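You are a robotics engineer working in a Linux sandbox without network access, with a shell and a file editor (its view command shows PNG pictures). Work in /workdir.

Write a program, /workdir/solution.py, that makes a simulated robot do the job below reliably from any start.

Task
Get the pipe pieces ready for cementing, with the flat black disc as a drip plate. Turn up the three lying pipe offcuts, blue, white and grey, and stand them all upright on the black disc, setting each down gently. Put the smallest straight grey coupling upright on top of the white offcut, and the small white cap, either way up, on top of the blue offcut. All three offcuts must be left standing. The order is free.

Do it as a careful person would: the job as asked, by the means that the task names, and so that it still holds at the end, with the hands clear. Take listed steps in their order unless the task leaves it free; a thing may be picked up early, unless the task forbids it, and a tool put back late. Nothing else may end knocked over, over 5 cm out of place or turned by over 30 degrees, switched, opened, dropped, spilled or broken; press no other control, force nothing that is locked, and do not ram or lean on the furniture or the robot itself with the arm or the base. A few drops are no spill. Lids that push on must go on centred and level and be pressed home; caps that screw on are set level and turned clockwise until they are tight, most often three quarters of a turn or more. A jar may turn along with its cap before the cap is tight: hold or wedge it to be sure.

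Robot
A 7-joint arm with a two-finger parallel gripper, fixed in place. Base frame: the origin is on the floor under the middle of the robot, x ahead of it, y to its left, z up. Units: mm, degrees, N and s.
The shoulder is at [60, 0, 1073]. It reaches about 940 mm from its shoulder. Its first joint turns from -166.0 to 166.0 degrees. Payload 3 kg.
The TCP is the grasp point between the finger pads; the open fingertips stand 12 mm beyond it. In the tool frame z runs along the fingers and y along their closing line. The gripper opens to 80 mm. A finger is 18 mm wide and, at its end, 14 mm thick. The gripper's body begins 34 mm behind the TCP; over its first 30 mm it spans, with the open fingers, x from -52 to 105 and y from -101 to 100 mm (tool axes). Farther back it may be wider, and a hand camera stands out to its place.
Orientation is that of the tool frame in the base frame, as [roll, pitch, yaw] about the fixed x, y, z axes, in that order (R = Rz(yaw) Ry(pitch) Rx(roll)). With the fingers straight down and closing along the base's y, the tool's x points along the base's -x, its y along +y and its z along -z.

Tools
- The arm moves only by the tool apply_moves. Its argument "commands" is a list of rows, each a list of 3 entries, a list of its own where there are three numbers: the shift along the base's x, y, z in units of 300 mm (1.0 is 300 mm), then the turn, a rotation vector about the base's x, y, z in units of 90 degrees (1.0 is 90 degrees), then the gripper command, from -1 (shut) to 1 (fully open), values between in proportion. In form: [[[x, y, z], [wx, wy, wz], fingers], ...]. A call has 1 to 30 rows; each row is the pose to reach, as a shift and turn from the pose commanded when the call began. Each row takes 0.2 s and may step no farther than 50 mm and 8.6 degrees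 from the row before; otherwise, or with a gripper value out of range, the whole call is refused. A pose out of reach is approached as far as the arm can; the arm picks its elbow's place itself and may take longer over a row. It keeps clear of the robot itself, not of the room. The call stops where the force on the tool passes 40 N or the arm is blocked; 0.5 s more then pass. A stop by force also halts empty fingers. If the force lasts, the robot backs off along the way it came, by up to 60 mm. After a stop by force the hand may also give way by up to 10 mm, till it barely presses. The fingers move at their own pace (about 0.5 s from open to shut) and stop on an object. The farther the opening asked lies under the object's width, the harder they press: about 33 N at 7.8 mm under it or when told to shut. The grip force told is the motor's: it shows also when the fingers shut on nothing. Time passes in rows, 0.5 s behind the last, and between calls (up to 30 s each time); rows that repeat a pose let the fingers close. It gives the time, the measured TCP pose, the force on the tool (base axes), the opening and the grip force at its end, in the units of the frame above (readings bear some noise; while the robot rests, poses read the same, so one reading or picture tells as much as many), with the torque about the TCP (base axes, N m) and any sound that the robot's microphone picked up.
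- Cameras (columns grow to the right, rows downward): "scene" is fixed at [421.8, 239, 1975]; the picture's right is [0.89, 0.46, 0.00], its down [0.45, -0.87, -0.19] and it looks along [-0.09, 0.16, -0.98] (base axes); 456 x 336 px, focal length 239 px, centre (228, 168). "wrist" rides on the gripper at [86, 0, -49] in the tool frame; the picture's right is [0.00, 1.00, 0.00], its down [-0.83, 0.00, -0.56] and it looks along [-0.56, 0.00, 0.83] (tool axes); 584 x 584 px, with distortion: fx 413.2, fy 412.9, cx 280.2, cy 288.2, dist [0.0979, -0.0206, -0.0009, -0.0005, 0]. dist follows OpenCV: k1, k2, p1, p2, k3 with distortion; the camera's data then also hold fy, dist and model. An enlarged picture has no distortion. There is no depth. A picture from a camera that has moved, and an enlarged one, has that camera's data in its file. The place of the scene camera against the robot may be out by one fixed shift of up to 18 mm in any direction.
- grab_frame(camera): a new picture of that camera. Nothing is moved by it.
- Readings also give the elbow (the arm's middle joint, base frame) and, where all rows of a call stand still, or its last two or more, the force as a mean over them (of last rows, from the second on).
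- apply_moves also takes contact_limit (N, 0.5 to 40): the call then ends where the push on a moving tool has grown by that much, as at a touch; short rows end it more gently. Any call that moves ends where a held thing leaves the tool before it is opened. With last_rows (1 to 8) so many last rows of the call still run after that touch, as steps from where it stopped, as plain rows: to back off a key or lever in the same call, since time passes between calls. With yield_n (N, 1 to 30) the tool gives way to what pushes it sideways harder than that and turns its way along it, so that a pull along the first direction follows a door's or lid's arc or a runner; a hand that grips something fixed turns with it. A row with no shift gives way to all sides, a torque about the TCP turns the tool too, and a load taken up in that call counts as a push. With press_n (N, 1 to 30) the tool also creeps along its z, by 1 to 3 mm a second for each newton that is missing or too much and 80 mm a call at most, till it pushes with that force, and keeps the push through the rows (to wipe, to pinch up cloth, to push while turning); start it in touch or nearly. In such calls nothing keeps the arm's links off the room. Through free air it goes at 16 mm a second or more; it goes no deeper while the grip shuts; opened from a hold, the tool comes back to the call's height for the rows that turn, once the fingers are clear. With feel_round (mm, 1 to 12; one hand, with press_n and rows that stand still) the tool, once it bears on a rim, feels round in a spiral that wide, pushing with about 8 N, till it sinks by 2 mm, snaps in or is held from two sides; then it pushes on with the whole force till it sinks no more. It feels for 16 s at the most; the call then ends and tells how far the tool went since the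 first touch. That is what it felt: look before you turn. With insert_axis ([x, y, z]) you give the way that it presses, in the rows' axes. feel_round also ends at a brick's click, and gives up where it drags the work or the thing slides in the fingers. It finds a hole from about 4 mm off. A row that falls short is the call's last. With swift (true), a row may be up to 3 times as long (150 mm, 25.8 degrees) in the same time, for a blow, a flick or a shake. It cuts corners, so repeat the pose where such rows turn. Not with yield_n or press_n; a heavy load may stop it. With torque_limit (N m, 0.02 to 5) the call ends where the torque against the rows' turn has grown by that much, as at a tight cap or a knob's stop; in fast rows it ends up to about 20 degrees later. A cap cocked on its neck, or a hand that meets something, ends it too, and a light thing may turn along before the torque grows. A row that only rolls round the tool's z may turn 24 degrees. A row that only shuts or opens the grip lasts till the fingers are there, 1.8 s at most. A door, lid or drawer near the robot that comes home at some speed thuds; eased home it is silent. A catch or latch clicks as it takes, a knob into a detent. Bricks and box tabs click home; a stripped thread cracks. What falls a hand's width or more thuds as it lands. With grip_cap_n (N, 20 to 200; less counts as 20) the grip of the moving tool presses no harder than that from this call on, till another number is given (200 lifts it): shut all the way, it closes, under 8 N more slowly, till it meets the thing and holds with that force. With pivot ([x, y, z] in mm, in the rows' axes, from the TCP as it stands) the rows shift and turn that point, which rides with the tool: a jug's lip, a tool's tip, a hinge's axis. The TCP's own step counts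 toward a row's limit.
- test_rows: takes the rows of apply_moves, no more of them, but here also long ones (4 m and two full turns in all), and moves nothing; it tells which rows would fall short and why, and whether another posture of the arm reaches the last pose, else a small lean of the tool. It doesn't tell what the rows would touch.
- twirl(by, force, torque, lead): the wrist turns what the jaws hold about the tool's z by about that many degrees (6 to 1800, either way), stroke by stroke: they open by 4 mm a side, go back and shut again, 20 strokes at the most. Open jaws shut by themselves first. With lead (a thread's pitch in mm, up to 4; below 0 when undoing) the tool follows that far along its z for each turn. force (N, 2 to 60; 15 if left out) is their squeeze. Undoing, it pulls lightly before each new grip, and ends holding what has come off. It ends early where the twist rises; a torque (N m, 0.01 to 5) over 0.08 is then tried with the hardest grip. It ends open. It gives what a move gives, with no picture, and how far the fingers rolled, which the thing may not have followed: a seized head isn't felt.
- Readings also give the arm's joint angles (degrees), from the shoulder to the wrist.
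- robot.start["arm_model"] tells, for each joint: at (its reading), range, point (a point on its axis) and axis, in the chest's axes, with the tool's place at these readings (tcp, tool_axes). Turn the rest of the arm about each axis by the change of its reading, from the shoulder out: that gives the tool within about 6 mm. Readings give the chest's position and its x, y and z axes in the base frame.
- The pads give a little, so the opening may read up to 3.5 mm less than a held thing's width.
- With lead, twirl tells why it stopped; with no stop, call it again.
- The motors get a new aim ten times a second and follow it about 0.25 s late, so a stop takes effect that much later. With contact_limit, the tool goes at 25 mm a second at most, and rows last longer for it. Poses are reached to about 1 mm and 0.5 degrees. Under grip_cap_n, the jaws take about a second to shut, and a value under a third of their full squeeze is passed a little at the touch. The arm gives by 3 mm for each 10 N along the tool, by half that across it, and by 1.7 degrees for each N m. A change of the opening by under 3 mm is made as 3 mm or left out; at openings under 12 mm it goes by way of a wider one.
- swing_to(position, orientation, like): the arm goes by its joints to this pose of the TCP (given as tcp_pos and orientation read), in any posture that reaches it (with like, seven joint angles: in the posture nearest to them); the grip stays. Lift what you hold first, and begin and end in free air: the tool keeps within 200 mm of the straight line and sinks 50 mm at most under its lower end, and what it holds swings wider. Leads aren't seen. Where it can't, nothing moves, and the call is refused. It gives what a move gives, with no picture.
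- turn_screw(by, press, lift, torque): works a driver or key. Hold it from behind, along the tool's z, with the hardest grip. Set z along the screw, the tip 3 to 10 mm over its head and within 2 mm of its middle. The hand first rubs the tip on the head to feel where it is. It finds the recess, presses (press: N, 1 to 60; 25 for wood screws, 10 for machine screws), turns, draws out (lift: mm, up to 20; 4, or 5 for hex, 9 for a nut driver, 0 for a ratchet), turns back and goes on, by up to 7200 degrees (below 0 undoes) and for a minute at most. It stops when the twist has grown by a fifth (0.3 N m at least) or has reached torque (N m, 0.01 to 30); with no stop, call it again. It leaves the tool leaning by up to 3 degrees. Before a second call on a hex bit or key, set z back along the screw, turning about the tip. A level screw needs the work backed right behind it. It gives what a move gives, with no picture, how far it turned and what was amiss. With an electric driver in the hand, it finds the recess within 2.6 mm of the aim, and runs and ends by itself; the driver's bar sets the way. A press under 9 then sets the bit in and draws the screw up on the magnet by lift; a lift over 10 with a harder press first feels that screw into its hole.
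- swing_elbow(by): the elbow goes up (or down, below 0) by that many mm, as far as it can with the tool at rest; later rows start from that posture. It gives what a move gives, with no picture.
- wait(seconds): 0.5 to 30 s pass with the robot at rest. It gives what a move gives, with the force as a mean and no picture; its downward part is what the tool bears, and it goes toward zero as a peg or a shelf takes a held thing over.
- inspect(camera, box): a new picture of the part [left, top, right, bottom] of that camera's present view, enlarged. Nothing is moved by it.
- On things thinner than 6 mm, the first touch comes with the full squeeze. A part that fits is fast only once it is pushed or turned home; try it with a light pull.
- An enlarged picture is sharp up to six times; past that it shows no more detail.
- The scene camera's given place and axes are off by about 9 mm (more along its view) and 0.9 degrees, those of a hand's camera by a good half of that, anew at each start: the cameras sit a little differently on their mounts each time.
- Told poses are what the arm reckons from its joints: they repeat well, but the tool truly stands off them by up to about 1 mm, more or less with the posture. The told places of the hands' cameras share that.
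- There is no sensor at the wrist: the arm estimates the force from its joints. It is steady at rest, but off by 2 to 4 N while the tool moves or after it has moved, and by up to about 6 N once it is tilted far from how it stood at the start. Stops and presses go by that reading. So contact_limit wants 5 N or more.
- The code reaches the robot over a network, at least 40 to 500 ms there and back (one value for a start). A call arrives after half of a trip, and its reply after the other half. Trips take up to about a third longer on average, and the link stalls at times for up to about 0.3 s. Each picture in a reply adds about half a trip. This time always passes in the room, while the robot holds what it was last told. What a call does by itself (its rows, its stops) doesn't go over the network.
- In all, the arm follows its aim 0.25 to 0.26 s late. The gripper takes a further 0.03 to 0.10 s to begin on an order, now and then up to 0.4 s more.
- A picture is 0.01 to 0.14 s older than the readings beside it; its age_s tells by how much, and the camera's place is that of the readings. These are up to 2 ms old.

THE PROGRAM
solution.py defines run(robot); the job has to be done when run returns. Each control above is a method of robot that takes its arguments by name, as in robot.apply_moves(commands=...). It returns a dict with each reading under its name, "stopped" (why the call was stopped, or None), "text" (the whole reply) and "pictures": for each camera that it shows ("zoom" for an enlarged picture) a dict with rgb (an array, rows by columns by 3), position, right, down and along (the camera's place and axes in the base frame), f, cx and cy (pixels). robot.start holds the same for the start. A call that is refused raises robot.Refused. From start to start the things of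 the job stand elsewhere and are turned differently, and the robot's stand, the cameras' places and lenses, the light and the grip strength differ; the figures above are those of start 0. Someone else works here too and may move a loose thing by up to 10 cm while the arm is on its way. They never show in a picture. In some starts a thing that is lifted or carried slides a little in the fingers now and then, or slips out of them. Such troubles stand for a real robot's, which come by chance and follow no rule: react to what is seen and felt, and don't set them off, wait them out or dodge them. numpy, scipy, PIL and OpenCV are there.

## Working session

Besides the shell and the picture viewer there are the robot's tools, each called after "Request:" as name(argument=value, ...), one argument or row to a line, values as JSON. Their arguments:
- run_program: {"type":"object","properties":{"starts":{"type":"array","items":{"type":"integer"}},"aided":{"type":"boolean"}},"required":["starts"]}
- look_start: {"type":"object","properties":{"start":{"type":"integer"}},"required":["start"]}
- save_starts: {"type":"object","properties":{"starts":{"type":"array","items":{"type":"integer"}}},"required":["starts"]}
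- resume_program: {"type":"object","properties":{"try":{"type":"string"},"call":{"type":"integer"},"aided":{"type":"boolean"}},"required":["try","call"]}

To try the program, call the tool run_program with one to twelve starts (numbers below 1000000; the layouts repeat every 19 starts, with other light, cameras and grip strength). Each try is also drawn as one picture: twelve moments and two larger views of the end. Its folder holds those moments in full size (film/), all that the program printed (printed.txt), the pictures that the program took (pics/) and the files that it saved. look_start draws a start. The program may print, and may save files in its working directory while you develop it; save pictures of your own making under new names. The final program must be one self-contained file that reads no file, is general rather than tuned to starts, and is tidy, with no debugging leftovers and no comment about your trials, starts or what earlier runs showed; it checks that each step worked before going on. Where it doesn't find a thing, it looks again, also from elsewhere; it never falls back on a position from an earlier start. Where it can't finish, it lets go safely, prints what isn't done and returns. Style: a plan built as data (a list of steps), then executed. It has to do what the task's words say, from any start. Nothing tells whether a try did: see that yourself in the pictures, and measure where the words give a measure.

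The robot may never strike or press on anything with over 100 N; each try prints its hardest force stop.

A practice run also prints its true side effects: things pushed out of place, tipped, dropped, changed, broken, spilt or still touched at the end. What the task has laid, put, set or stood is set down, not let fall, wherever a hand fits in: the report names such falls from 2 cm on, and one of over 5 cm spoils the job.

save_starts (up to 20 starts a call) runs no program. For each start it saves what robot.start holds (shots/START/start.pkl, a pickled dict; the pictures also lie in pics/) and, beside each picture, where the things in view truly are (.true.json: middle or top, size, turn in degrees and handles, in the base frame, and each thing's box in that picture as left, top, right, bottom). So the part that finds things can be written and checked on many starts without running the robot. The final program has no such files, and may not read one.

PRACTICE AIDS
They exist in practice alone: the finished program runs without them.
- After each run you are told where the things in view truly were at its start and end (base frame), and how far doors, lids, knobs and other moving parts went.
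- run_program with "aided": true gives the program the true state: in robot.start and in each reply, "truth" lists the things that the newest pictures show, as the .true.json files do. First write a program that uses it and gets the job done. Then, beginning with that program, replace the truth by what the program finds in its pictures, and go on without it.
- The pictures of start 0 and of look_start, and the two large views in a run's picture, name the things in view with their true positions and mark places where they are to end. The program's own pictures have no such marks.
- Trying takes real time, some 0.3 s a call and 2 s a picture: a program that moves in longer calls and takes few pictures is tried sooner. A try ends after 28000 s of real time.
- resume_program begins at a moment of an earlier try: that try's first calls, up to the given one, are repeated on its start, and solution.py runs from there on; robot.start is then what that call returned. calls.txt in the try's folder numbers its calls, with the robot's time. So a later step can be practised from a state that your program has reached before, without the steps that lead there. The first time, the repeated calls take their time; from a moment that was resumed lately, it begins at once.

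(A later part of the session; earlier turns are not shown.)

```bash
cd /workdir; grep -v "^     " runs/011_start1/moves.txt | cut -c1-220 | head -130
```

```text
> 0 survey
  PIC 0 survey
  PIC 1 survey
  PIC 2 survey
  PIC 3 survey
> 22.3 survey/find white cap
  PIC 4 survey/find white cap
  SIGHT white cap strict YES s=0.71 e=0.60 sh=1.00 col=True shift=[-7.4 -0.3  0. ] err [-3.5  1.6  0. ] tilt 0/0
> 33.9 survey/calibrate
  PIC 5 survey/calibrate
  SOLVE [ 0.   -0.01 -6.21 -0.    0.   -0.  ] [517.9 406.5 867.6] 0.16
  PIC 6 survey/calibrate
  SOLVE [-0.19  0.79 -6.92 -0.15 -0.22  0.01] [519.  404.8 868.1] 0.14
  PIC 7 survey/calibrate
  SOLVE [-2.42  0.18 -7.1  -0.12 -0.22  0.01] [517.5 402.9 868. ] 0.19
  PIC 8 survey/calibrate
  SOLVE [-2.31  0.3  -7.49 -0.08 -0.24  0.03] [517.5 403.  868. ] 1.05
  MOUNT [-2.31  0.3  -7.49 -0.08 -0.24  0.03]
  ROOM Bench(yaw=np.float64(45.00000000000001), front=np.float64(440.0), top=860.0, doubt=10.0) Tray(centre=array([283.26037681, 664.93542361, 860.        ]), yaw=np.float64(48.001881002678346), doubt=0.0) {'blue offcut'
> 60.5 find grey offcut
  PIC 9 find grey offcut
  SIGHT grey offcut strict YES s=0.72 e=0.70 sh=1.00 col=True shift=[-0.4 -0.3  0. ] err [-0.3 -0.2  0.2] tilt 90/90
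> 81.7 choose_move grey offcut
  MOVE Grip(lean=42, depth=20.0, opening=46.0) [580. 255. 877.  45. -48.] True
> 81.7 pick grey offcut
  PIC 10 pick grey offcut
  SIGHT grey offcut loose YES s=0.71 e=0.69 sh=1.00 col=None shift=[-0.1 -1.   0. ] err [-0.5 -1.2  0.2] tilt 90/90
> 100.0 set_down black disc
  PIC 11 set_down black disc
  LOAD grey offcut s=0.63 change=[-0.5  0.2  0.4] 0.0 err [-0.5 -0.3 -0.5] tilt 90/90
  PIC 12 set_down black disc
  SIGHT black disc loose YES s=0.68 e=0.68 sh=0.43 col=None shift=[0.8 1.4 0. ] err [0.9 0.5 0.5] tilt 0/0
  LOAD grey offcut s=0.55 change=[-1.1  0.3  1.2] 0.0 err [ 1.4  1.6 -0.5] tilt 0/180
  PIC 13 set_down black disc
  LOAD grey offcut s=0.58 change=[ 0.4  0.1 -0.1] 0.0 err [ 1.5  0.7 -1.2] tilt 0/180
  PIC 14 set_down black disc
  SIGHT grey offcut strict YES s=0.55 e=0.14 sh=1.00 col=True shift=[1.  2.1 0. ] err [3.6 3.2 0. ] tilt 0/178
> 124.0 find white offcut
  PIC 15 find white offcut
  SIGHT white offcut strict YES s=0.78 e=0.68 sh=1.00 col=True shift=[ 1.2 -0.9  0. ] err [ 0.1 -0.8  0.2] tilt 90/90
> 131.6 choose_move white offcut
  MOVE Grip(lean=52, depth=20.0, opening=46.0) [459. 374. 877.  45. -38.] True
> 131.6 pick white offcut
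  PIC 16 pick white offcut
  SIGHT white offcut loose YES s=0.76 e=0.64 sh=1.00 col=None shift=[0. 0. 0.] err [ 0.1 -0.8  0.2] tilt 90/90
> 143.9 set_down black disc
  PIC 17 set_down black disc
  LOAD white offcut s=0.60 change=[-0.4  0.3  0.1] 0.0 err [ 0.8 -0.2 -0.5] tilt 90/90
  PIC 18 set_down black disc
  SIGHT black disc loose no s=0.72 e=0.71 sh=0.20 col=None shift=[-2.5  1.3  0. ] err [-1.6  1.8  0.5] tilt 0/0
  TROUBLE the black disc is not under the white offcut
> 159.7 recover
> 162.0 find white cap
  PIC 19 find white cap
  SIGHT white cap strict no s=0.00 e=0.00 sh=0.00 col=None shift=[ 1.4 -2.3  0. ] err [ 0.9 -2.3  0. ] tilt 0/0
  SIGHT grey offcut strict YES s=0.61 e=0.60 sh=0.81 col=True shift=[-4.5 -6.   0. ] err [-1.  -2.8  0. ] tilt 0/178
  SIGHT black disc strict no s=0.75 e=0.74 sh=0.56 col=None shift=[-1.2 -1.2  0. ] err [-0.3 -0.7  0.5] tilt 0/0
  PIC 20 find white cap
  SIGHT white cap strict no s=0.00 e=0.00 sh=0.00 col=None shift=[ 1.4 -2.3  0. ] err [ 0.9 -2.3  0. ] tilt 0/0
  SIGHT black disc strict no s=0.80 e=0.80 sh=0.40 col=None shift=[-0.4 -1.2  0. ] err [ 0.5 -0.7  0.5] tilt 0/0
  PIC 21 find white cap
  SIGHT white cap strict no s=0.00 e=0.00 sh=0.00 col=None shift=[ 1.4 -2.3  0. ] err [ 0.9 -2.3  0. ] tilt 0/0
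  SIGHT black disc strict no s=0.79 e=0.79 sh=0.33 col=None shift=[-1.1 -1.3  0. ] err [-0.2 -0.9  0.5] tilt 0/0
  PIC 22 find white cap
  SIGHT white cap strict no s=0.00 e=0.00 sh=0.00 col=None shift=[ 1.4 -2.3  0. ] err [ 0.9 -2.3  0. ] tilt 0/0
  SIGHT black disc strict no s=0.00 e=0.00 sh=0.00 col=None shift=[ 0.4 -0.7  0. ] err [ 1.3 -0.2  0.5] tilt 0/0
  PIC 23 find white cap
  SIGHT white cap strict YES s=0.72 e=0.73 sh=1.00 col=True shift=[-0.8 -0.4  0. ] err [-1.3 -0.4  0. ] tilt 0/0
  SIGHT black disc strict no s=0.72 e=0.71 sh=0.33 col=None shift=[-1.  -1.5  0. ] err [-0.1 -1.1  0.5] tilt 0/0
> 196.2 find black disc
  PIC 24 find black disc
  SIGHT black disc strict no s=0.80 e=0.80 sh=0.47 col=None shift=[-0.6 -0.4  0. ] err [0.3 0.  0.5] tilt 0/0
  PIC 25 find black disc
  SIGHT black disc strict no s=0.79 e=0.78 sh=0.45 col=None shift=[-0.8 -0.6  0. ] err [ 0.1 -0.1  0.5] tilt 0/0
  PIC 26 find black disc
  SIGHT black disc strict no s=0.80 e=0.80 sh=0.18 col=None shift=[-0.3 -0.5  0. ] err [ 0.6 -0.1  0.5] tilt 0/0
  PIC 27 find black disc
  SIGHT black disc strict no s=0.79 e=0.79 sh=0.30 col=None shift=[-0.1 -0.   0. ] err [0.7 0.4 0.5] tilt 0/0
  PIC 28 find black disc
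  SIGHT black disc strict no s=0.75 e=0.71 sh=0.57 col=None shift=[-1.5 -0.4  0. ] err [-0.7  0.1  0.5] tilt 0/0
  PIC 29 find black disc
  SIGHT black disc strict YES s=0.76 e=0.75 sh=0.66 col=True shift=[-0.6 -1.1  0. ] err [ 0.3 -0.6  0.5] tilt 0/0
> 252.8 set_down black disc
  PIC 30 set_down black disc
  LOAD white offcut s=0.65 change=[-0.1 -0.1  0.5] 0.0 err [-0.1  0.1 -1.3] tilt 86/94
  PIC 31 set_down black disc
  SIGHT black disc loose YES s=0.62 e=0.62 sh=0.47 col=None shift=[0.3 2.2 0. ] err [0.6 1.6 0.5] tilt 0/0
  LOAD white offcut s=0.57 change=[-0.3  0.3  0.3] 0.0 err [-0.1  0.6 -0.4] tilt 0/180
  PIC 32 set_down black disc
  LOAD white offcut s=0.59 change=[-0.2  0.3  0.3] 0.0 err [0.  0.8 0.1] tilt 0/180
  PIC 33 set_down black disc
  SIGHT white offcut strict no s=0.44 e=0.54 sh=1.00 col=None shift=[ 0.8 -0.7  0. ] err [0.1 0.5 0. ] tilt 0/178
> 281.4 find white offcut
  PIC 34 find white offcut
  SIGHT white offcut strict YES s=0.60 e=0.50 sh=1.00 col=True shift=[ 1.9 -0.9  0. ] err [1.3 0.3 0. ] tilt 0/178
> 288.1 find blue offcut
  PIC 35 find blue offcut
  SIGHT blue offcut strict YES s=0.89 e=0.86 sh=1.00 col=True shift=[ 0.7 -0.5  0. ] err [-0.1 -0.3  0.2] tilt 90/90
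> 293.2 choose_move blue offcut
  MOVE Grip(lean=46, depth=20.0, opening=46.0) [700. 134. 877.  45. -44.] True
> 293.2 pick blue offcut
  PIC 36 pick blue offcut
  SIGHT blue offcut loose YES s=0.89 e=0.85 sh=1.00 col=None shift=[ 0.2 -0.5  0. ] err [ 0.1 -0.8  0.2] tilt 90/90
> 305.3 set_down black disc
  PIC 37 set_down black disc
  LOAD blue offcut s=0.87 change=[-0.6 -0.2 -0.5] 0.0 err [ 0.8  0.1 -0.5] tilt 90/90
  PIC 38 set_down black disc
  SIGHT black disc loose no s=0.68 e=0.68 sh=0.22 col=None shift=[-1. -1.  0.] err [-0.3  0.5  0.5] tilt 0/0
  TROUBLE the black disc is not under the blue offcut
> 318.6 recover
> 320.9 find white cap
  PIC 39 find white cap
  SIGHT white cap strict no s=0.00 e=0.00 sh=0.00 col=None shift=[ 1.4 -2.3  0. ] err [ 0.1 -2.7  0. ] tilt 0/0
  SIGHT white offcut strict no s=0.54 e=0.00 sh=0.02 col=None shift=[-0.9 -0.9  0. ] err [ 0.4 -0.6  0. ] tilt 0/178
  SIGHT grey offcut strict no s=0.00 e=0.00 sh=0.00 col=None shift=[ 0.4 -0.7  0. ] err [-0.5 -3.5  0. ] tilt 0/178
  SIGHT black disc strict no s=0.72 e=0.73 sh=0.16 col=None shift=[-1.2 -2.3  0. ] err [-0.5 -0.7  0.5] tilt 0/0
  PIC 40 find white cap
  SIGHT white cap strict no s=0.00 e=0.00 sh=0.00 col=None shift=[ 1.4 -2.3  0. ] err [ 0.1 -2.7  0. ] tilt 0/0
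  SIGHT white offcut strict YES s=0.54 e=0.51 sh=0.67 col=True shift=[-0.3 -1.9  0. ] err [ 1.  -1.6  0. ] tilt 0/178
  SIGHT grey offcut strict no s=0.67 e=0.67 sh=0.36 col=None shift=[0.7 0.5 0. ] err [-0.2 -2.3  0. ] tilt 0/178
  SIGHT black disc strict YES s=0.71 e=0.70 sh=0.69 col=True shift=[-0.6 -2.6  0. ] err [ 0.1 -1.   0.5] tilt 0/0
  PIC 41 find white cap
  SIGHT white cap strict no s=0.00 e=0.00 sh=0.00 col=None shift=[ 1.4 -2.3  0. ] err [ 0.1 -2.7  0. ] tilt 0/0
  SIGHT grey offcut strict YES s=0.66 e=0.62 sh=1.00 col=True shift=[0.1 1.2 0. ] err [-0.8 -1.6  0. ] tilt 0/178
  PIC 42 find white cap
  SIGHT white cap strict YES s=0.74 e=0.73 sh=1.00 col=True shift=[1. 0. 0.] err [-0.3 -0.4  0. ] tilt 0/0
> 353.2 set_down black disc
  PIC 43 set_down black disc
  LOAD blue offcut s=0.85 change=[ 0.  -0.2  0. ] 0.0 err [ 1.3 -0.1  0.2] tilt 80/99
  PIC 44 set_down black disc
```

```bash
cd /workdir; grep -v "^     " runs/011_start1/moves.txt | cut -c1-200 | sed -n '/pick smallest/,$p' | head -70; echo; grep -v "^     " runs/011_start3/moves.txt | cut -c1-200 | grep -v "PIC\|strict no" | sed -n '/pick blue/,$p' | head -120
```

```text
> 743.9 pick smallest coupling
  PIC 91 pick smallest coupling
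  SIGHT smallest coupling loose YES s=0.66 e=0.61 sh=1.00 col=None shift=[ 0.5 -0.3  0. ] err [-0.  -0.1 -0.5] tilt 0/0
> 761.1 set_down white offcut
  PIC 92 set_down white offcut
  LOAD smallest coupling s=0.57 change=[-0.5 -0.4  0.9] 0.0 err [ 0.5  0.2 -0.4] tilt 0/0
  PIC 93 set_down white offcut
  SIGHT white offcut loose YES s=0.55 e=0.40 sh=1.00 col=None shift=[0.7 1.  0. ] err [ 1.1 -0.6  0. ] tilt 0/178
  LOAD smallest coupling s=0.64 change=[-0.  -0.1  0. ] 0.0 err [ 0.1  0.4 -0.5] tilt 0/0
  PIC 94 set_down white offcut
  LOAD smallest coupling s=0.64 change=[-0.3 -0.   0.2] 0.0 err [ 0.2 -0.3 -0.6] tilt 0/0
  PIC 95 set_down white offcut
  SIGHT smallest coupling strict YES s=0.58 e=0.58 sh=1.00 col=True shift=[0.6 0.2 0. ] err [ 0.7 -0.4 -0.5] tilt 0/2
> 786.0 find blue offcut
  PIC 96 find blue offcut
  SIGHT blue offcut strict YES s=0.87 e=0.86 sh=1.00 col=True shift=[-0.3  0.2  0. ] err [0.4 0.3 0.2] tilt 90/90
> 791.9 choose_move blue offcut
  MOVE Grip(lean=42, depth=20.0, opening=46.0) [630. 185. 877. -10. -48.] True
> 791.9 pick blue offcut
  PIC 97 pick blue offcut
  SIGHT blue offcut loose YES s=0.89 e=0.85 sh=1.00 col=None shift=[-0.2 -0.3  0. ] err [ 0.2 -0.   0.2] tilt 90/90
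> 805.7 set_down black disc
  PIC 98 set_down black disc
  LOAD blue offcut s=0.83 change=[-1.  -0.1  0.9] 0.0 err [-0.6  0.4 -1.1] tilt 90/90
  PIC 99 set_down black disc
  SIGHT black disc loose YES s=0.70 e=0.56 sh=0.66 col=None shift=[-1.1  0.4  0. ] err [-1.  -0.3  0.5] tilt 0/0
  LOAD blue offcut s=0.82 change=[ 0. -0.  0.] 0.0 err [-1.1 -0.  -0.7] tilt 0/179
  PIC 100 set_down black disc
  LOAD blue offcut s=0.80 change=[ 0. -0. -0.] 0.0 err [-1.2  0.2 -0.5] tilt 0/179
  PIC 101 set_down black disc
  SIGHT blue offcut strict YES s=0.70 e=0.62 sh=1.00 col=True shift=[-0.5  2.   0. ] err [-0.5 -0.2  0. ] tilt 0/178
> 835.8 find white cap
  PIC 102 find white cap
  SIGHT white cap strict YES s=0.73 e=0.66 sh=1.00 col=True shift=[-0.1  0.9  0. ] err [-0.5  0.2  0. ] tilt 0/0
> 848.4 choose_move white cap
  MOVE Grip(lean=-38, depth=np.float64(-1.497082321211586), opening=48.0) [518. 403. 877. 221. -38.] True
> 848.4 pick white cap
  PIC 103 pick white cap
  SIGHT white cap loose YES s=0.72 e=0.70 sh=1.00 col=None shift=[0.  0.2 0. ] err [-0.5  0.4  0. ] tilt 0/0
> 863.6 set_down blue offcut
  PIC 104 set_down blue offcut
  LOAD white cap s=0.49 change=[-0.3 -0.2  0.4] 0.0 err [-0.1  0.9 -0.1] tilt 0/0
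  PIC 105 set_down blue offcut
  SIGHT blue offcut loose YES s=0.76 e=0.76 sh=1.00 col=None shift=[0.2 2.6 0. ] err [-0.3  2.3  0. ] tilt 0/178
  LOAD white cap s=0.55 change=[-0.1 -0.2  0.2] 0.0 err [-0.2  0.  -0.7] tilt 0/0
  PIC 106 set_down blue offcut
  LOAD white cap s=0.55 change=[-0.  -0.5 -0. ] 0.0 err [ 0.3  0.4 -0.8] tilt 0/0
  PIC 107 set_down blue offcut
  SIGHT white cap strict YES s=0.69 e=0.69 sh=1.00 col=True shift=[-0.3  0.1  0. ] err [0.4 0.4 0. ] tilt 0/2
> 883.3 find white cap
  PIC 108 find white cap
  SIGHT white cap strict YES s=0.74 e=0.73 sh=1.00 col=True shift=[-0.6 -0.3  0. ] err [-0.3  0.1  0. ] tilt 0/2
  SIGHT smallest coupling strict YES s=0.59 e=0.56 sh=1.00 col=True shift=[ 0.3 -0.   0. ] err [ 0.  -0.4 -0.5] tilt 0/2
  SIGHT grey offcut strict YES s=0.64 e=0.50 sh=0.95 col=True shift=[-0.3  0.5  0. ] err [-1.1 -1.   0. ] tilt 0/178
  SIGHT black disc strict YES s=0.79 e=0.79 sh=0.87 col=True shift=[1.1 0.6 0. ] err [0.1 0.3 0.5] tilt 0/0
END 888.3

> 251.8 pick blue offcut
  SIGHT blue offcut loose YES s=0.89 e=0.85 sh=1.00 col=None shift=[-0.3 -0.1  0. ] err [-0.1  0.1  0.2] tilt 90/90
> 265.0 set_down black disc
  LOAD blue offcut s=0.86 change=[-0.7  0.4  0.6] 0.0 err [-0.   0.3 -0.9] tilt 90/90
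  SIGHT black disc loose no s=0.66 e=0.65 sh=0.27 col=None shift=[-0.4  0.1  0. ] err [1.3 1.3 0.5] tilt 0/0
  TROUBLE the black disc is not under the blue offcut
> 277.5 recover
> 280.1 find white offcut
  SIGHT white offcut strict YES s=0.66 e=0.63 sh=0.66 col=True shift=[ 0.5 -0.8  0. ] err [ 2.  -1.3  0. ] tilt 0/178
  SIGHT black disc strict YES s=0.80 e=0.81 sh=0.63 col=True shift=[-1.9 -0.3  0. ] err [-0.2  0.8  0.5] tilt 0/0
> 330.2 set_down black disc
  LOAD blue offcut s=0.84 change=[-0.5 -0.1  0.4] 0.0 err [ 0.4 -0.2 -1.4] tilt 90/90
  SIGHT black disc loose no s=0.68 e=0.66 sh=0.28 col=None shift=[1.4 0.7 0. ] err [1.3 1.6 0.5] tilt 0/0
  TROUBLE the black disc is not under the blue offcut
> 353.8 recover
> 356.3 find white offcut
  SIGHT white offcut strict YES s=0.56 e=0.56 sh=0.67 col=True shift=[-0.1  0.8  0. ] err [ 1.9 -0.5  0. ] tilt 0/178
> 421.4 find black disc
  SIGHT black disc strict YES s=0.61 e=0.47 sh=0.61 col=True shift=[2.5 1.8 0. ] err [2.3 2.6 0.5] tilt 0/0
> 527.5 set_down black disc
  LOAD blue offcut s=0.86 change=[-0.1 -0.3 -0. ] 0.0 err [ 0.4  0.6 -1.3] tilt 52/128
  SIGHT black disc loose no s=0.67 e=0.66 sh=0.28 col=None shift=[-1. -1.  0.] err [1.3 1.7 0.5] tilt 0/0
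  TROUBLE the black disc is not under the blue offcut
> 535.0 recover
> 537.5 find white offcut
  SIGHT white offcut strict YES s=0.58 e=0.57 sh=0.67 col=True shift=[-0.4  0.1  0. ] err [ 1.5 -0.4  0. ] tilt 0/178
> 600.0 find black disc
  SIGHT black disc strict YES s=0.81 e=0.81 sh=0.62 col=True shift=[-2.8 -1.4  0. ] err [-0.5  1.2  0.5] tilt 0/0
> 645.9 put_aside
> 645.9 put_aside/set_down
  LOAD blue offcut s=0.83 change=[-0.1 -0.3 -0.2] 0.0 err [-0.7 -0.3 -1.2] tilt 90/90
  LOAD blue offcut s=0.86 change=[ 0.  -0.2 -0. ] 0.0 err [ 0.5  0.  -1.6] tilt 90/90
  LOAD blue offcut s=0.86 change=[-0. -0. -0.] 0.0 err [ 0.4 -0.2 -1.7] tilt 90/90
  SIGHT blue offcut strict YES s=0.85 e=0.83 sh=0.83 col=True shift=[0.6 0.4 0. ] err [ 0.  -0.2  0.2] tilt 90/90
> 690.4 find smallest coupling
  SIGHT smallest coupling strict YES s=0.70 e=0.66 sh=1.00 col=True shift=[ 0.2 -0.4  0. ] err [-0.3 -0.4 -0.5] tilt 0/0
> 705.8 choose_move smallest coupling
  MOVE Grip(lean=0, depth=11.142857142857142, opening=42.0) [163. 659. 892. 119.   0.] False
> 705.8 pick smallest coupling
  SIGHT smallest coupling loose YES s=0.69 e=0.65 sh=1.00 col=None shift=[-0.3 -0.1  0. ] err [-0.6 -0.5 -0.5] tilt 0/0
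  TRUTH moved smallest coupling [163.0, 659.0, 884.0] -> [180.0, 736.0, 884.0] 0
  TROUBLE the fingers did not close on the smallest coupling
> 726.5 recover
> 728.2 find smallest coupling
  SIGHT smallest coupling strict YES s=0.69 e=0.64 sh=1.00 col=True shift=[0.  0.9 0. ] err [ 0.4  0.1 -0.5] tilt 0/0
> 739.6 find smallest coupling
  SIGHT smallest coupling strict YES s=0.70 e=0.68 sh=1.00 col=True shift=[-0.1 -0.2  0. ] err [ 0.4 -0.1 -0.5] tilt 0/0
> 743.1 choose_move smallest coupling
  TROUBLE found no way to take the smallest coupling
> 743.1 recover
> 745.6 find smallest coupling
  SIGHT smallest coupling strict YES s=0.70 e=0.63 sh=1.00 col=True shift=[-0.1  0.3  0. ] err [ 0.3  0.2 -0.5] tilt 0/0
> 748.8 find smallest coupling
  SIGHT smallest coupling strict YES s=0.69 e=0.65 sh=1.00 col=True shift=[0.1 0.1 0. ] err [ 0.4  0.3 -0.5] tilt 0/0
> 752.4 choose_move smallest coupling
  TROUBLE found no way to take the smallest coupling
> 752.4 recover
> 754.9 find smallest coupling
  SIGHT smallest coupling strict YES s=0.69 e=0.62 sh=1.00 col=True shift=[ 0.4 -0.   0. ] err [ 0.8  0.3 -0.5] tilt 0/0
> 758.2 find grey offcut
  SIGHT grey offcut strict YES s=0.66 e=0.65 sh=1.00 col=True shift=[0.  0.6 0. ] err [0.  0.7 0. ] tilt 0/180
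> 765.7 choose_move grey offcut
  MOVE Grip(lean=35, depth=20.0, opening=46.0) [646. 194. 920.  18.  35.] True
> 765.7 pick grey offcut
  SIGHT grey offcut loose YES s=0.61 e=0.52 sh=0.95 col=None shift=[ 0.  -0.3  0. ] err [0.  0.4 0. ] tilt 0/180
> 779.5 set_down black disc
  LOAD grey offcut s=0.61 change=[-0.1 -0.  -0.1] 0.0 err [0.2 0.2 0.4] tilt nan/180
  SIGHT black disc loose YES s=0.57 e=0.56 sh=0.65 col=None shift=[1.  1.1 0. ] err [0.5 2.3 0.5] tilt 0/0
  LOAD grey offcut s=0.65 change=[-0.  -0.1 -0. ] 0.0 err [ 0.1  0.3 -0.2] tilt 0/180
  LOAD grey offcut s=0.64 change=[ 0.2 -0.1  0.2] 0.0 err [-0.1  0.3 -0.2] tilt 0/179
> 803.9 find grey offcut
  SIGHT grey offcut strict YES s=0.66 e=0.64 sh=1.00 col=True shift=[-0.9  1.2  0. ] err [-0.2  1.2  0. ] tilt 0/178
> 809.5 find blue offcut
  SIGHT blue offcut strict YES s=0.87 e=0.83 sh=1.00 col=True shift=[-0.3  0.2  0. ] err [-0.3 -0.   0.2] tilt 90/90
> 814.5 choose_move blue offcut
  MOVE Grip(lean=90, depth=20.0, opening=46.0) [671.  56. 875. 121.   0.] False
> 814.5 pick blue offcut
  SIGHT blue offcut loose YES s=0.87 e=0.80 sh=0.61 col=None shift=[-0.4  0.5  0. ] err [-0.7  0.5  0.2] tilt 90/90
> 829.9 put_aside
> 829.9 put_aside/set_down
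  LOAD blue offcut s=0.86 change=[0.3 0.3 0.6] 0.0 err [-0.9  0.5 -0.9] tilt 90/90
  LOAD blue offcut s=0.86 change=[0.1 0.3 0. ] 0.0 err [-0.4  0.4 -0.1] tilt 90/90
  LOAD blue offcut s=0.85 change=[0.  0.3 0.2] 0.0 err [-0.6  0.3 -0.9] tilt 90/90
> 850.9 find blue offcut
  SIGHT blue offcut strict YES s=0.91 e=0.87 sh=1.00 col=True shift=[ 0.3 -0.2  0. ] err [-0.3  0.2  0.2] tilt 90/90
> 858.0 find blue offcut
  SIGHT blue offcut strict YES s=0.90 e=0.86 sh=1.00 col=True shift=[ 0.1 -0.   0. ] err [-0.2  0.1  0.2] tilt 90/90
> 861.6 choose_move blue offcut
  MOVE Grip(lean=90, depth=20.0, opening=46.0) [651.  28. 875. 166.   0.] False
> 861.6 pick blue offcut
  SIGHT blue offcut loose YES s=0.88 e=0.79 sh=0.62 col=None shift=[-0.9  0.2  0. ] err [-1.1  0.3  0.2] tilt 90/90
> 876.8 put_aside
> 876.8 put_aside/set_down
  LOAD blue offcut s=0.85 change=[-0.7 -0.   0.5] 0.0 err [-1.3 -0.  -0.5] tilt 90/90
  LOAD blue offcut s=0.88 change=[-0.2  0.   0.2] 0.0 err [ 1.   0.1 -0.9] tilt 90/90
  LOAD blue offcut s=0.87 change=[ 0. -0.  0.] 0.0 err [ 0.5  0.4 -0.7] tilt 90/90
> 906.3 find blue offcut
  SIGHT blue offcut strict YES s=0.90 e=0.82 sh=1.00 col=True shift=[-0.6 -0.1  0. ] err [-0.1  0.3  0.2] tilt 90/90
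> 911.8 find blue offcut
  SIGHT blue offcut strict YES s=0.90 e=0.82 sh=1.00 col=True shift=[0.  0.1 0. ] err [-0.1  0.4  0.2] tilt 90/90
> 915.5 choose_move blue offcut
  MOVE Grip(lean=90, depth=20.0, opening=46.0) [739.  19. 875.   2.   0.] False
> 915.5 pick blue offcut
  SIGHT blue offcut loose YES s=0.89 e=0.84 sh=0.61 col=None shift=[-1.1  0.2  0. ] err [-1.2  0.6  0.2] tilt 90/90
> 929.8 put_aside
> 929.8 put_aside/set_down
  LOAD blue offcut s=0.87 change=[-0.4 -0.2  0.7] 0.0 err [-0.1  0.2 -0.6] tilt 90/90
  LOAD blue offcut s=0.86 change=[-0.6 -0.1  0.1] 0.0 err [-0.1  0.2 -0.1] tilt 90/90
  LOAD blue offcut s=0.86 change=[-0.2 -0.2 -0.1] 0.0 err [ 0.6 -0.1 -0.5] tilt 90/90
> 948.2 find blue offcut
  SIGHT blue offcut strict YES s=0.90 e=0.83 sh=1.00 col=True shift=[0.5 0.1 0. ] err [-0.   0.5  0.2] tilt 90/90
> 953.9 find blue offcut
  SIGHT blue offcut strict YES s=0.90 e=0.83 sh=1.00 col=True shift=[ 0.2 -0.3  0. ] err [0.1 0.2 0.2] tilt 90/90
> 957.6 choose_move blue offcut
  MOVE Grip(lean=90, depth=20.0, opening=46.0) [740.  19. 875.   2.   0.] False
> 957.6 pick blue offcut
  SIGHT blue offcut loose YES s=0.89 e=0.85 sh=0.61 col=None shift=[-1.  -0.1  0. ] err [-0.9  0.1  0.2] tilt 90/90
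> 971.1 put_aside
> 971.1 put_aside/set_down
  LOAD blue offcut s=0.87 change=[-0.3 -0.3  0.6] 0.0 err [-0.5 -0.2 -0.5] tilt 90/90
```

```bash
cd /workdir; grep -B1 swing_elbow runs/011_start1/moves.txt | grep "^    " | awk '{print}' | cut -c1-150 | head -50; grep -c swing_elbow runs/011_start?/moves.txt; grep TEST runs/011_start?/moves.txt | head
```

```text
     13.8 14 [284.2, 599.1, 1179.4] [-180.0, -9.8, 166.1] [1.4, -0.4, 1.0] 79.9 [42, 18, 29, 82, 1, 84, 84]  
     14.8 swing_elbow [284.2, 599.0, 1179.5] [-180.0, -9.9, 166.1] [1.3, -0.4, 1.0] 79.9 [42, 18, 29, 82, 1, 84, 84]  [('out of reach, approached as f
     20.0 13 [117.9, 697.3, 1179.3] [179.8, -9.8, -128.8] [2.2, 0.2, 1.5] 79.9 [76, 54, 33, 21, -20, 116, 39]  
     21.2 swing_elbow [119.2, 696.3, 1178.8] [-180.0, -9.9, -129.0] [1.5, -0.3, -0.4] 79.9 [73, 48, 29, 32, -15, 111, 40]  [('out of reach, approached
     58.0 16 [518.6, 403.9, 942.6] [179.8, 1.5, 11.4] [2.6, 1.4, 0.5] 79.9 [12, 23, 32, 111, -14, 52, -141]  
     59.3 swing_elbow [518.6, 403.4, 942.9] [179.9, 1.7, 11.2] [1.0, 1.0, -0.8] 79.9 [31, 20, 11, 111, -4, 50, -147]  [('out of reach, approached as f
     87.5 14 [551.7, 244.6, 997.2] [179.9, -41.1, -62.0] [0.0, -1.0, 1.6] 46.1 [14, 11, 25, 119, -49, 70, -53]  
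     88.4 swing_elbow [551.7, 244.4, 997.2] [179.9, -41.1, -61.9] [0.0, -1.1, 1.6] 46.1 [14, 11, 25, 119, -49, 69, -53]  [('out of reach, approached a
     128.3 14 [468.3, 382.5, 1053.2] [179.7, -33.6, -136.8] [3.1, -0.2, 1.2] 44.4 [25, 27, 22, 83, -7, 105, 6]  
     129.2 swing_elbow [468.5, 382.5, 1052.7] [179.7, -33.6, -136.8] [2.3, 0.6, 1.2] 44.4 [25, 27, 22, 83, -7, 105, 6]  [('out of reach, approached as
     151.3 14 [522.4, 412.6, 982.6] [-179.4, 7.4, -105.6] [2.2, -0.3, 0.0] 31.2 [15, 16, 28, 115, -6, 44, -30]  
     152.2 swing_elbow [522.4, 412.6, 982.8] [-179.4, 7.3, -105.7] [2.1, -0.4, 0.1] 31.2 [15, 16, 28, 115, -6, 44, -29]  [('out of reach, approached a
     155.7 14 [585.0, 451.1, 983.4] [-180.0, 52.3, -75.6] [1.8, -0.1, 0.4] 31.2 [-17, 42, 58, 106, 26, 36, -96]  
     157.3 swing_elbow [584.5, 451.4, 983.5] [179.8, 52.0, -75.7] [0.6, 1.4, -0.7] 31.2 [9, 29, 26, 103, 54, 48, -111]  [('out of reach, approached as
     173.6 19 [544.7, 401.7, 1040.8] [179.7, -10.0, -3.8] [-1.9, 0.3, -1.7] 31.2 [23, 13, 19, 109, -14, 53, -126]  
     174.5 swing_elbow [544.7, 401.6, 1040.8] [179.7, -10.0, -3.4] [0.3, 0.4, -1.4] 31.2 [23, 13, 19, 109, -14, 53, -127]  [('out of reach, approached
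     244.2 16 [477.0, 541.7, 1089.5] [-179.6, -48.4, 51.8] [2.0, -0.2, -1.3] 31.2 [21, 12, 27, 120, -43, 0, -144]  
     245.1 swing_elbow [476.9, 541.8, 1089.8] [-179.7, -48.4, 51.9] [2.1, -0.2, -1.3] 31.2 [21, 12, 27, 120, -43, 0, -144]  [('out of reach, approache
     250.7 13 [480.4, 267.3, 1107.0] [179.7, -33.5, 33.0] [-0.2, -1.5, -0.1] 31.2 [10, -24, 24, 149, 23, 21, -197]  
     251.6 swing_elbow [479.9, 267.9, 1107.0] [179.7, -33.5, 33.0] [-0.1, -0.8, 0.3] 31.2 [10, -24, 24, 149, 23, 21, -197]  [('out of reach, approache
     260.3 22 [514.4, 361.2, 1035.3] [-179.8, 9.0, -44.0] [0.3, -1.2, -0.6] 31.2 [-12, 13, 51, 114, -1, 59, -97]  
     261.2 swing_elbow [514.3, 361.2, 1035.5] [-179.8, 8.9, -44.0] [0.3, -1.1, -0.7] 31.2 [-12, 13, 51, 114, -1, 59, -97]  [('out of reach, approached
     266.3 22 [548.3, 454.4, 962.7] [179.9, 52.4, -120.9] [2.0, -0.7, -0.5] 31.2 [-12, 43, 66, 125, 38, -23, -73]  
     268.0 swing_elbow [548.0, 454.6, 962.7] [179.9, 52.4, -120.9] [0.7, 0.2, 0.0] 31.2 [-4, 34, 48, 129, -1, -20, -30]  [('out of reach, approached a
     284.8 10 [542.5, 445.8, 1122.1] [179.8, 2.1, -121.3] [1.3, 0.7, -0.3] 45.1 [14, 20, 34, 89, -11, 73, -10]  
     285.7 swing_elbow [542.8, 446.1, 1122.3] [179.8, 2.2, -121.3] [1.2, -0.8, -0.5] 45.1 [14, 20, 34, 89, -11, 73, -9]  [('out of reach, approached a
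     310.1 7 [697.9, 132.8, 1011.8] [-179.7, -43.5, -135.3] [1.7, 1.5, 0.2] 31.2 [14, 66, 21, 25, -40, 130, -30]  
     311.1 swing_elbow [697.5, 133.6, 1011.6] [-179.8, -43.5, -135.3] [0.2, 0.5, -0.7] 31.2 [14, 66, 21, 25, -39, 130, -30]  [('out of reach, approach
     345.4 19 [551.5, 379.7, 1199.2] [-179.9, -33.5, 146.8] [0.6, 0.4, -0.6] 31.2 [42, 23, -19, 71, 36, 105, 60]  
     346.3 swing_elbow [551.6, 379.7, 1199.0] [-179.9, -33.5, 146.8] [0.6, 0.4, -0.6] 31.2 [42, 23, -19, 71, 36, 105, 60]  [('out of reach, approached
     351.1 8 [553.7, 270.3, 1107.4] [179.8, -34.4, 152.2] [0.5, 0.0, 1.9] 31.2 [38, 16, -21, 92, 29, 98, 41]  
     352.1 swing_elbow [553.7, 270.7, 1107.5] [179.8, -34.4, 152.2] [0.5, 0.0, 1.7] 31.2 [38, 16, -21, 92, 29, 98, 41]  [('out of reach, approached as
     399.2 18 [387.8, 390.1, 1102.9] [-179.8, -10.2, -63.8] [0.7, -0.9, 0.5] 31.2 [31, -6, 22, 119, -8, 70, -61]  
     400.1 swing_elbow [388.0, 390.0, 1102.8] [-179.9, -10.2, -63.9] [0.8, -0.9, 0.4] 31.2 [30, -6, 22, 119, -8, 70, -61]  [('out of reach, approached
     426.3 20 [467.4, 458.8, 1233.1] [-179.7, -47.6, -4.2] [1.2, -1.9, -1.2] 31.2 [37, -4, 20, 110, -48, 57, -97]  
     427.2 swing_elbow [467.5, 458.9, 1233.0] [-179.7, -47.6, -4.3] [0.8, -1.4, -0.9] 31.2 [37, -4, 20, 110, -48, 57, -97]  [('out of reach, approache
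     441.7 16 [476.0, 542.2, 1089.4] [179.9, -48.1, 52.0] [0.8, -0.4, -1.8] 31.2 [18, 13, 30, 120, -47, 2, -141]  
     442.7 swing_elbow [475.7, 542.5, 1089.4] [-180.0, -48.1, 52.0] [0.7, 0.5, -0.9] 31.2 [18, 13, 30, 120, -46, 1, -141]  [('out of reach, approached
     446.9 8 [585.5, 453.9, 1104.5] [-179.9, -34.1, 41.1] [-0.2, -0.9, -0.8] 31.2 [-3, 15, 46, 112, -22, 24, -165]  
     447.9 swing_elbow [585.3, 454.0, 1104.5] [-179.9, -34.1, 41.1] [-0.1, -0.8, -0.8] 31.2 [-3, 15, 46, 112, -22, 24, -165]  [('out of reach, approac
     453.0 12 [575.3, 484.2, 1104.9] [179.9, -34.0, -4.0] [0.5, -1.3, -1.0] 31.2 [22, 19, 30, 97, -47, 53, -102]  
     454.0 swing_elbow [575.4, 484.0, 1105.1] [179.9, -34.0, -3.9] [0.5, -1.3, -1.2] 31.2 [22, 19, 30, 97, -47, 53, -102]  [('out of reach, approached
     464.3 23 [560.4, 335.3, 1198.1] [180.0, -10.1, -94.2] [1.2, -0.7, 0.8] 31.2 [16, 13, 24, 83, -13, 92, -46]  
     465.2 swing_elbow [560.4, 335.6, 1197.9] [180.0, -10.1, -94.1] [1.3, -0.6, 0.8] 31.2 [16, 13, 24, 83, -13, 92, -46]  [('out of reach, approached 
     478.6 23 [543.4, 431.9, 1103.9] [179.7, -48.1, -8.7] [1.0, -2.0, -0.6] 31.2 [22, 8, 28, 114, -63, 50, -82]  
     479.5 swing_elbow [543.6, 432.0, 1104.3] [179.7, -48.1, -8.7] [0.2, -2.0, -0.7] 31.2 [22, 8, 28, 114, -63, 50, -83]  [('out of reach, approached 
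     488.4 16 [476.7, 541.9, 1090.1] [-179.7, -48.1, 52.2] [0.4, -1.6, 0.4] 31.2 [6, 15, 42, 118, -55, 4, -136]  
     489.7 swing_elbow [476.1, 542.5, 1089.7] [-179.9, -48.0, 52.2] [0.6, -1.6, -0.1] 31.2 [23, 12, 26, 121, -39, 0, -148]  [('out of reach, approache
     495.4 13 [480.8, 266.8, 1107.5] [179.9, -34.0, 32.9] [1.1, -0.2, 0.7] 31.2 [12, -24, 22, 149, 22, 20, -196]  
     496.4 swing_elbow [480.9, 267.0, 1107.4] [179.9, -34.0, 32.9] [0.9, -0.2, 0.8] 31.2 [12, -24, 22, 149, 22, 20, -196]  [('out of reach, approached
runs/011_start1/moves.txt:43
runs/011_start3/moves.txt:38
```

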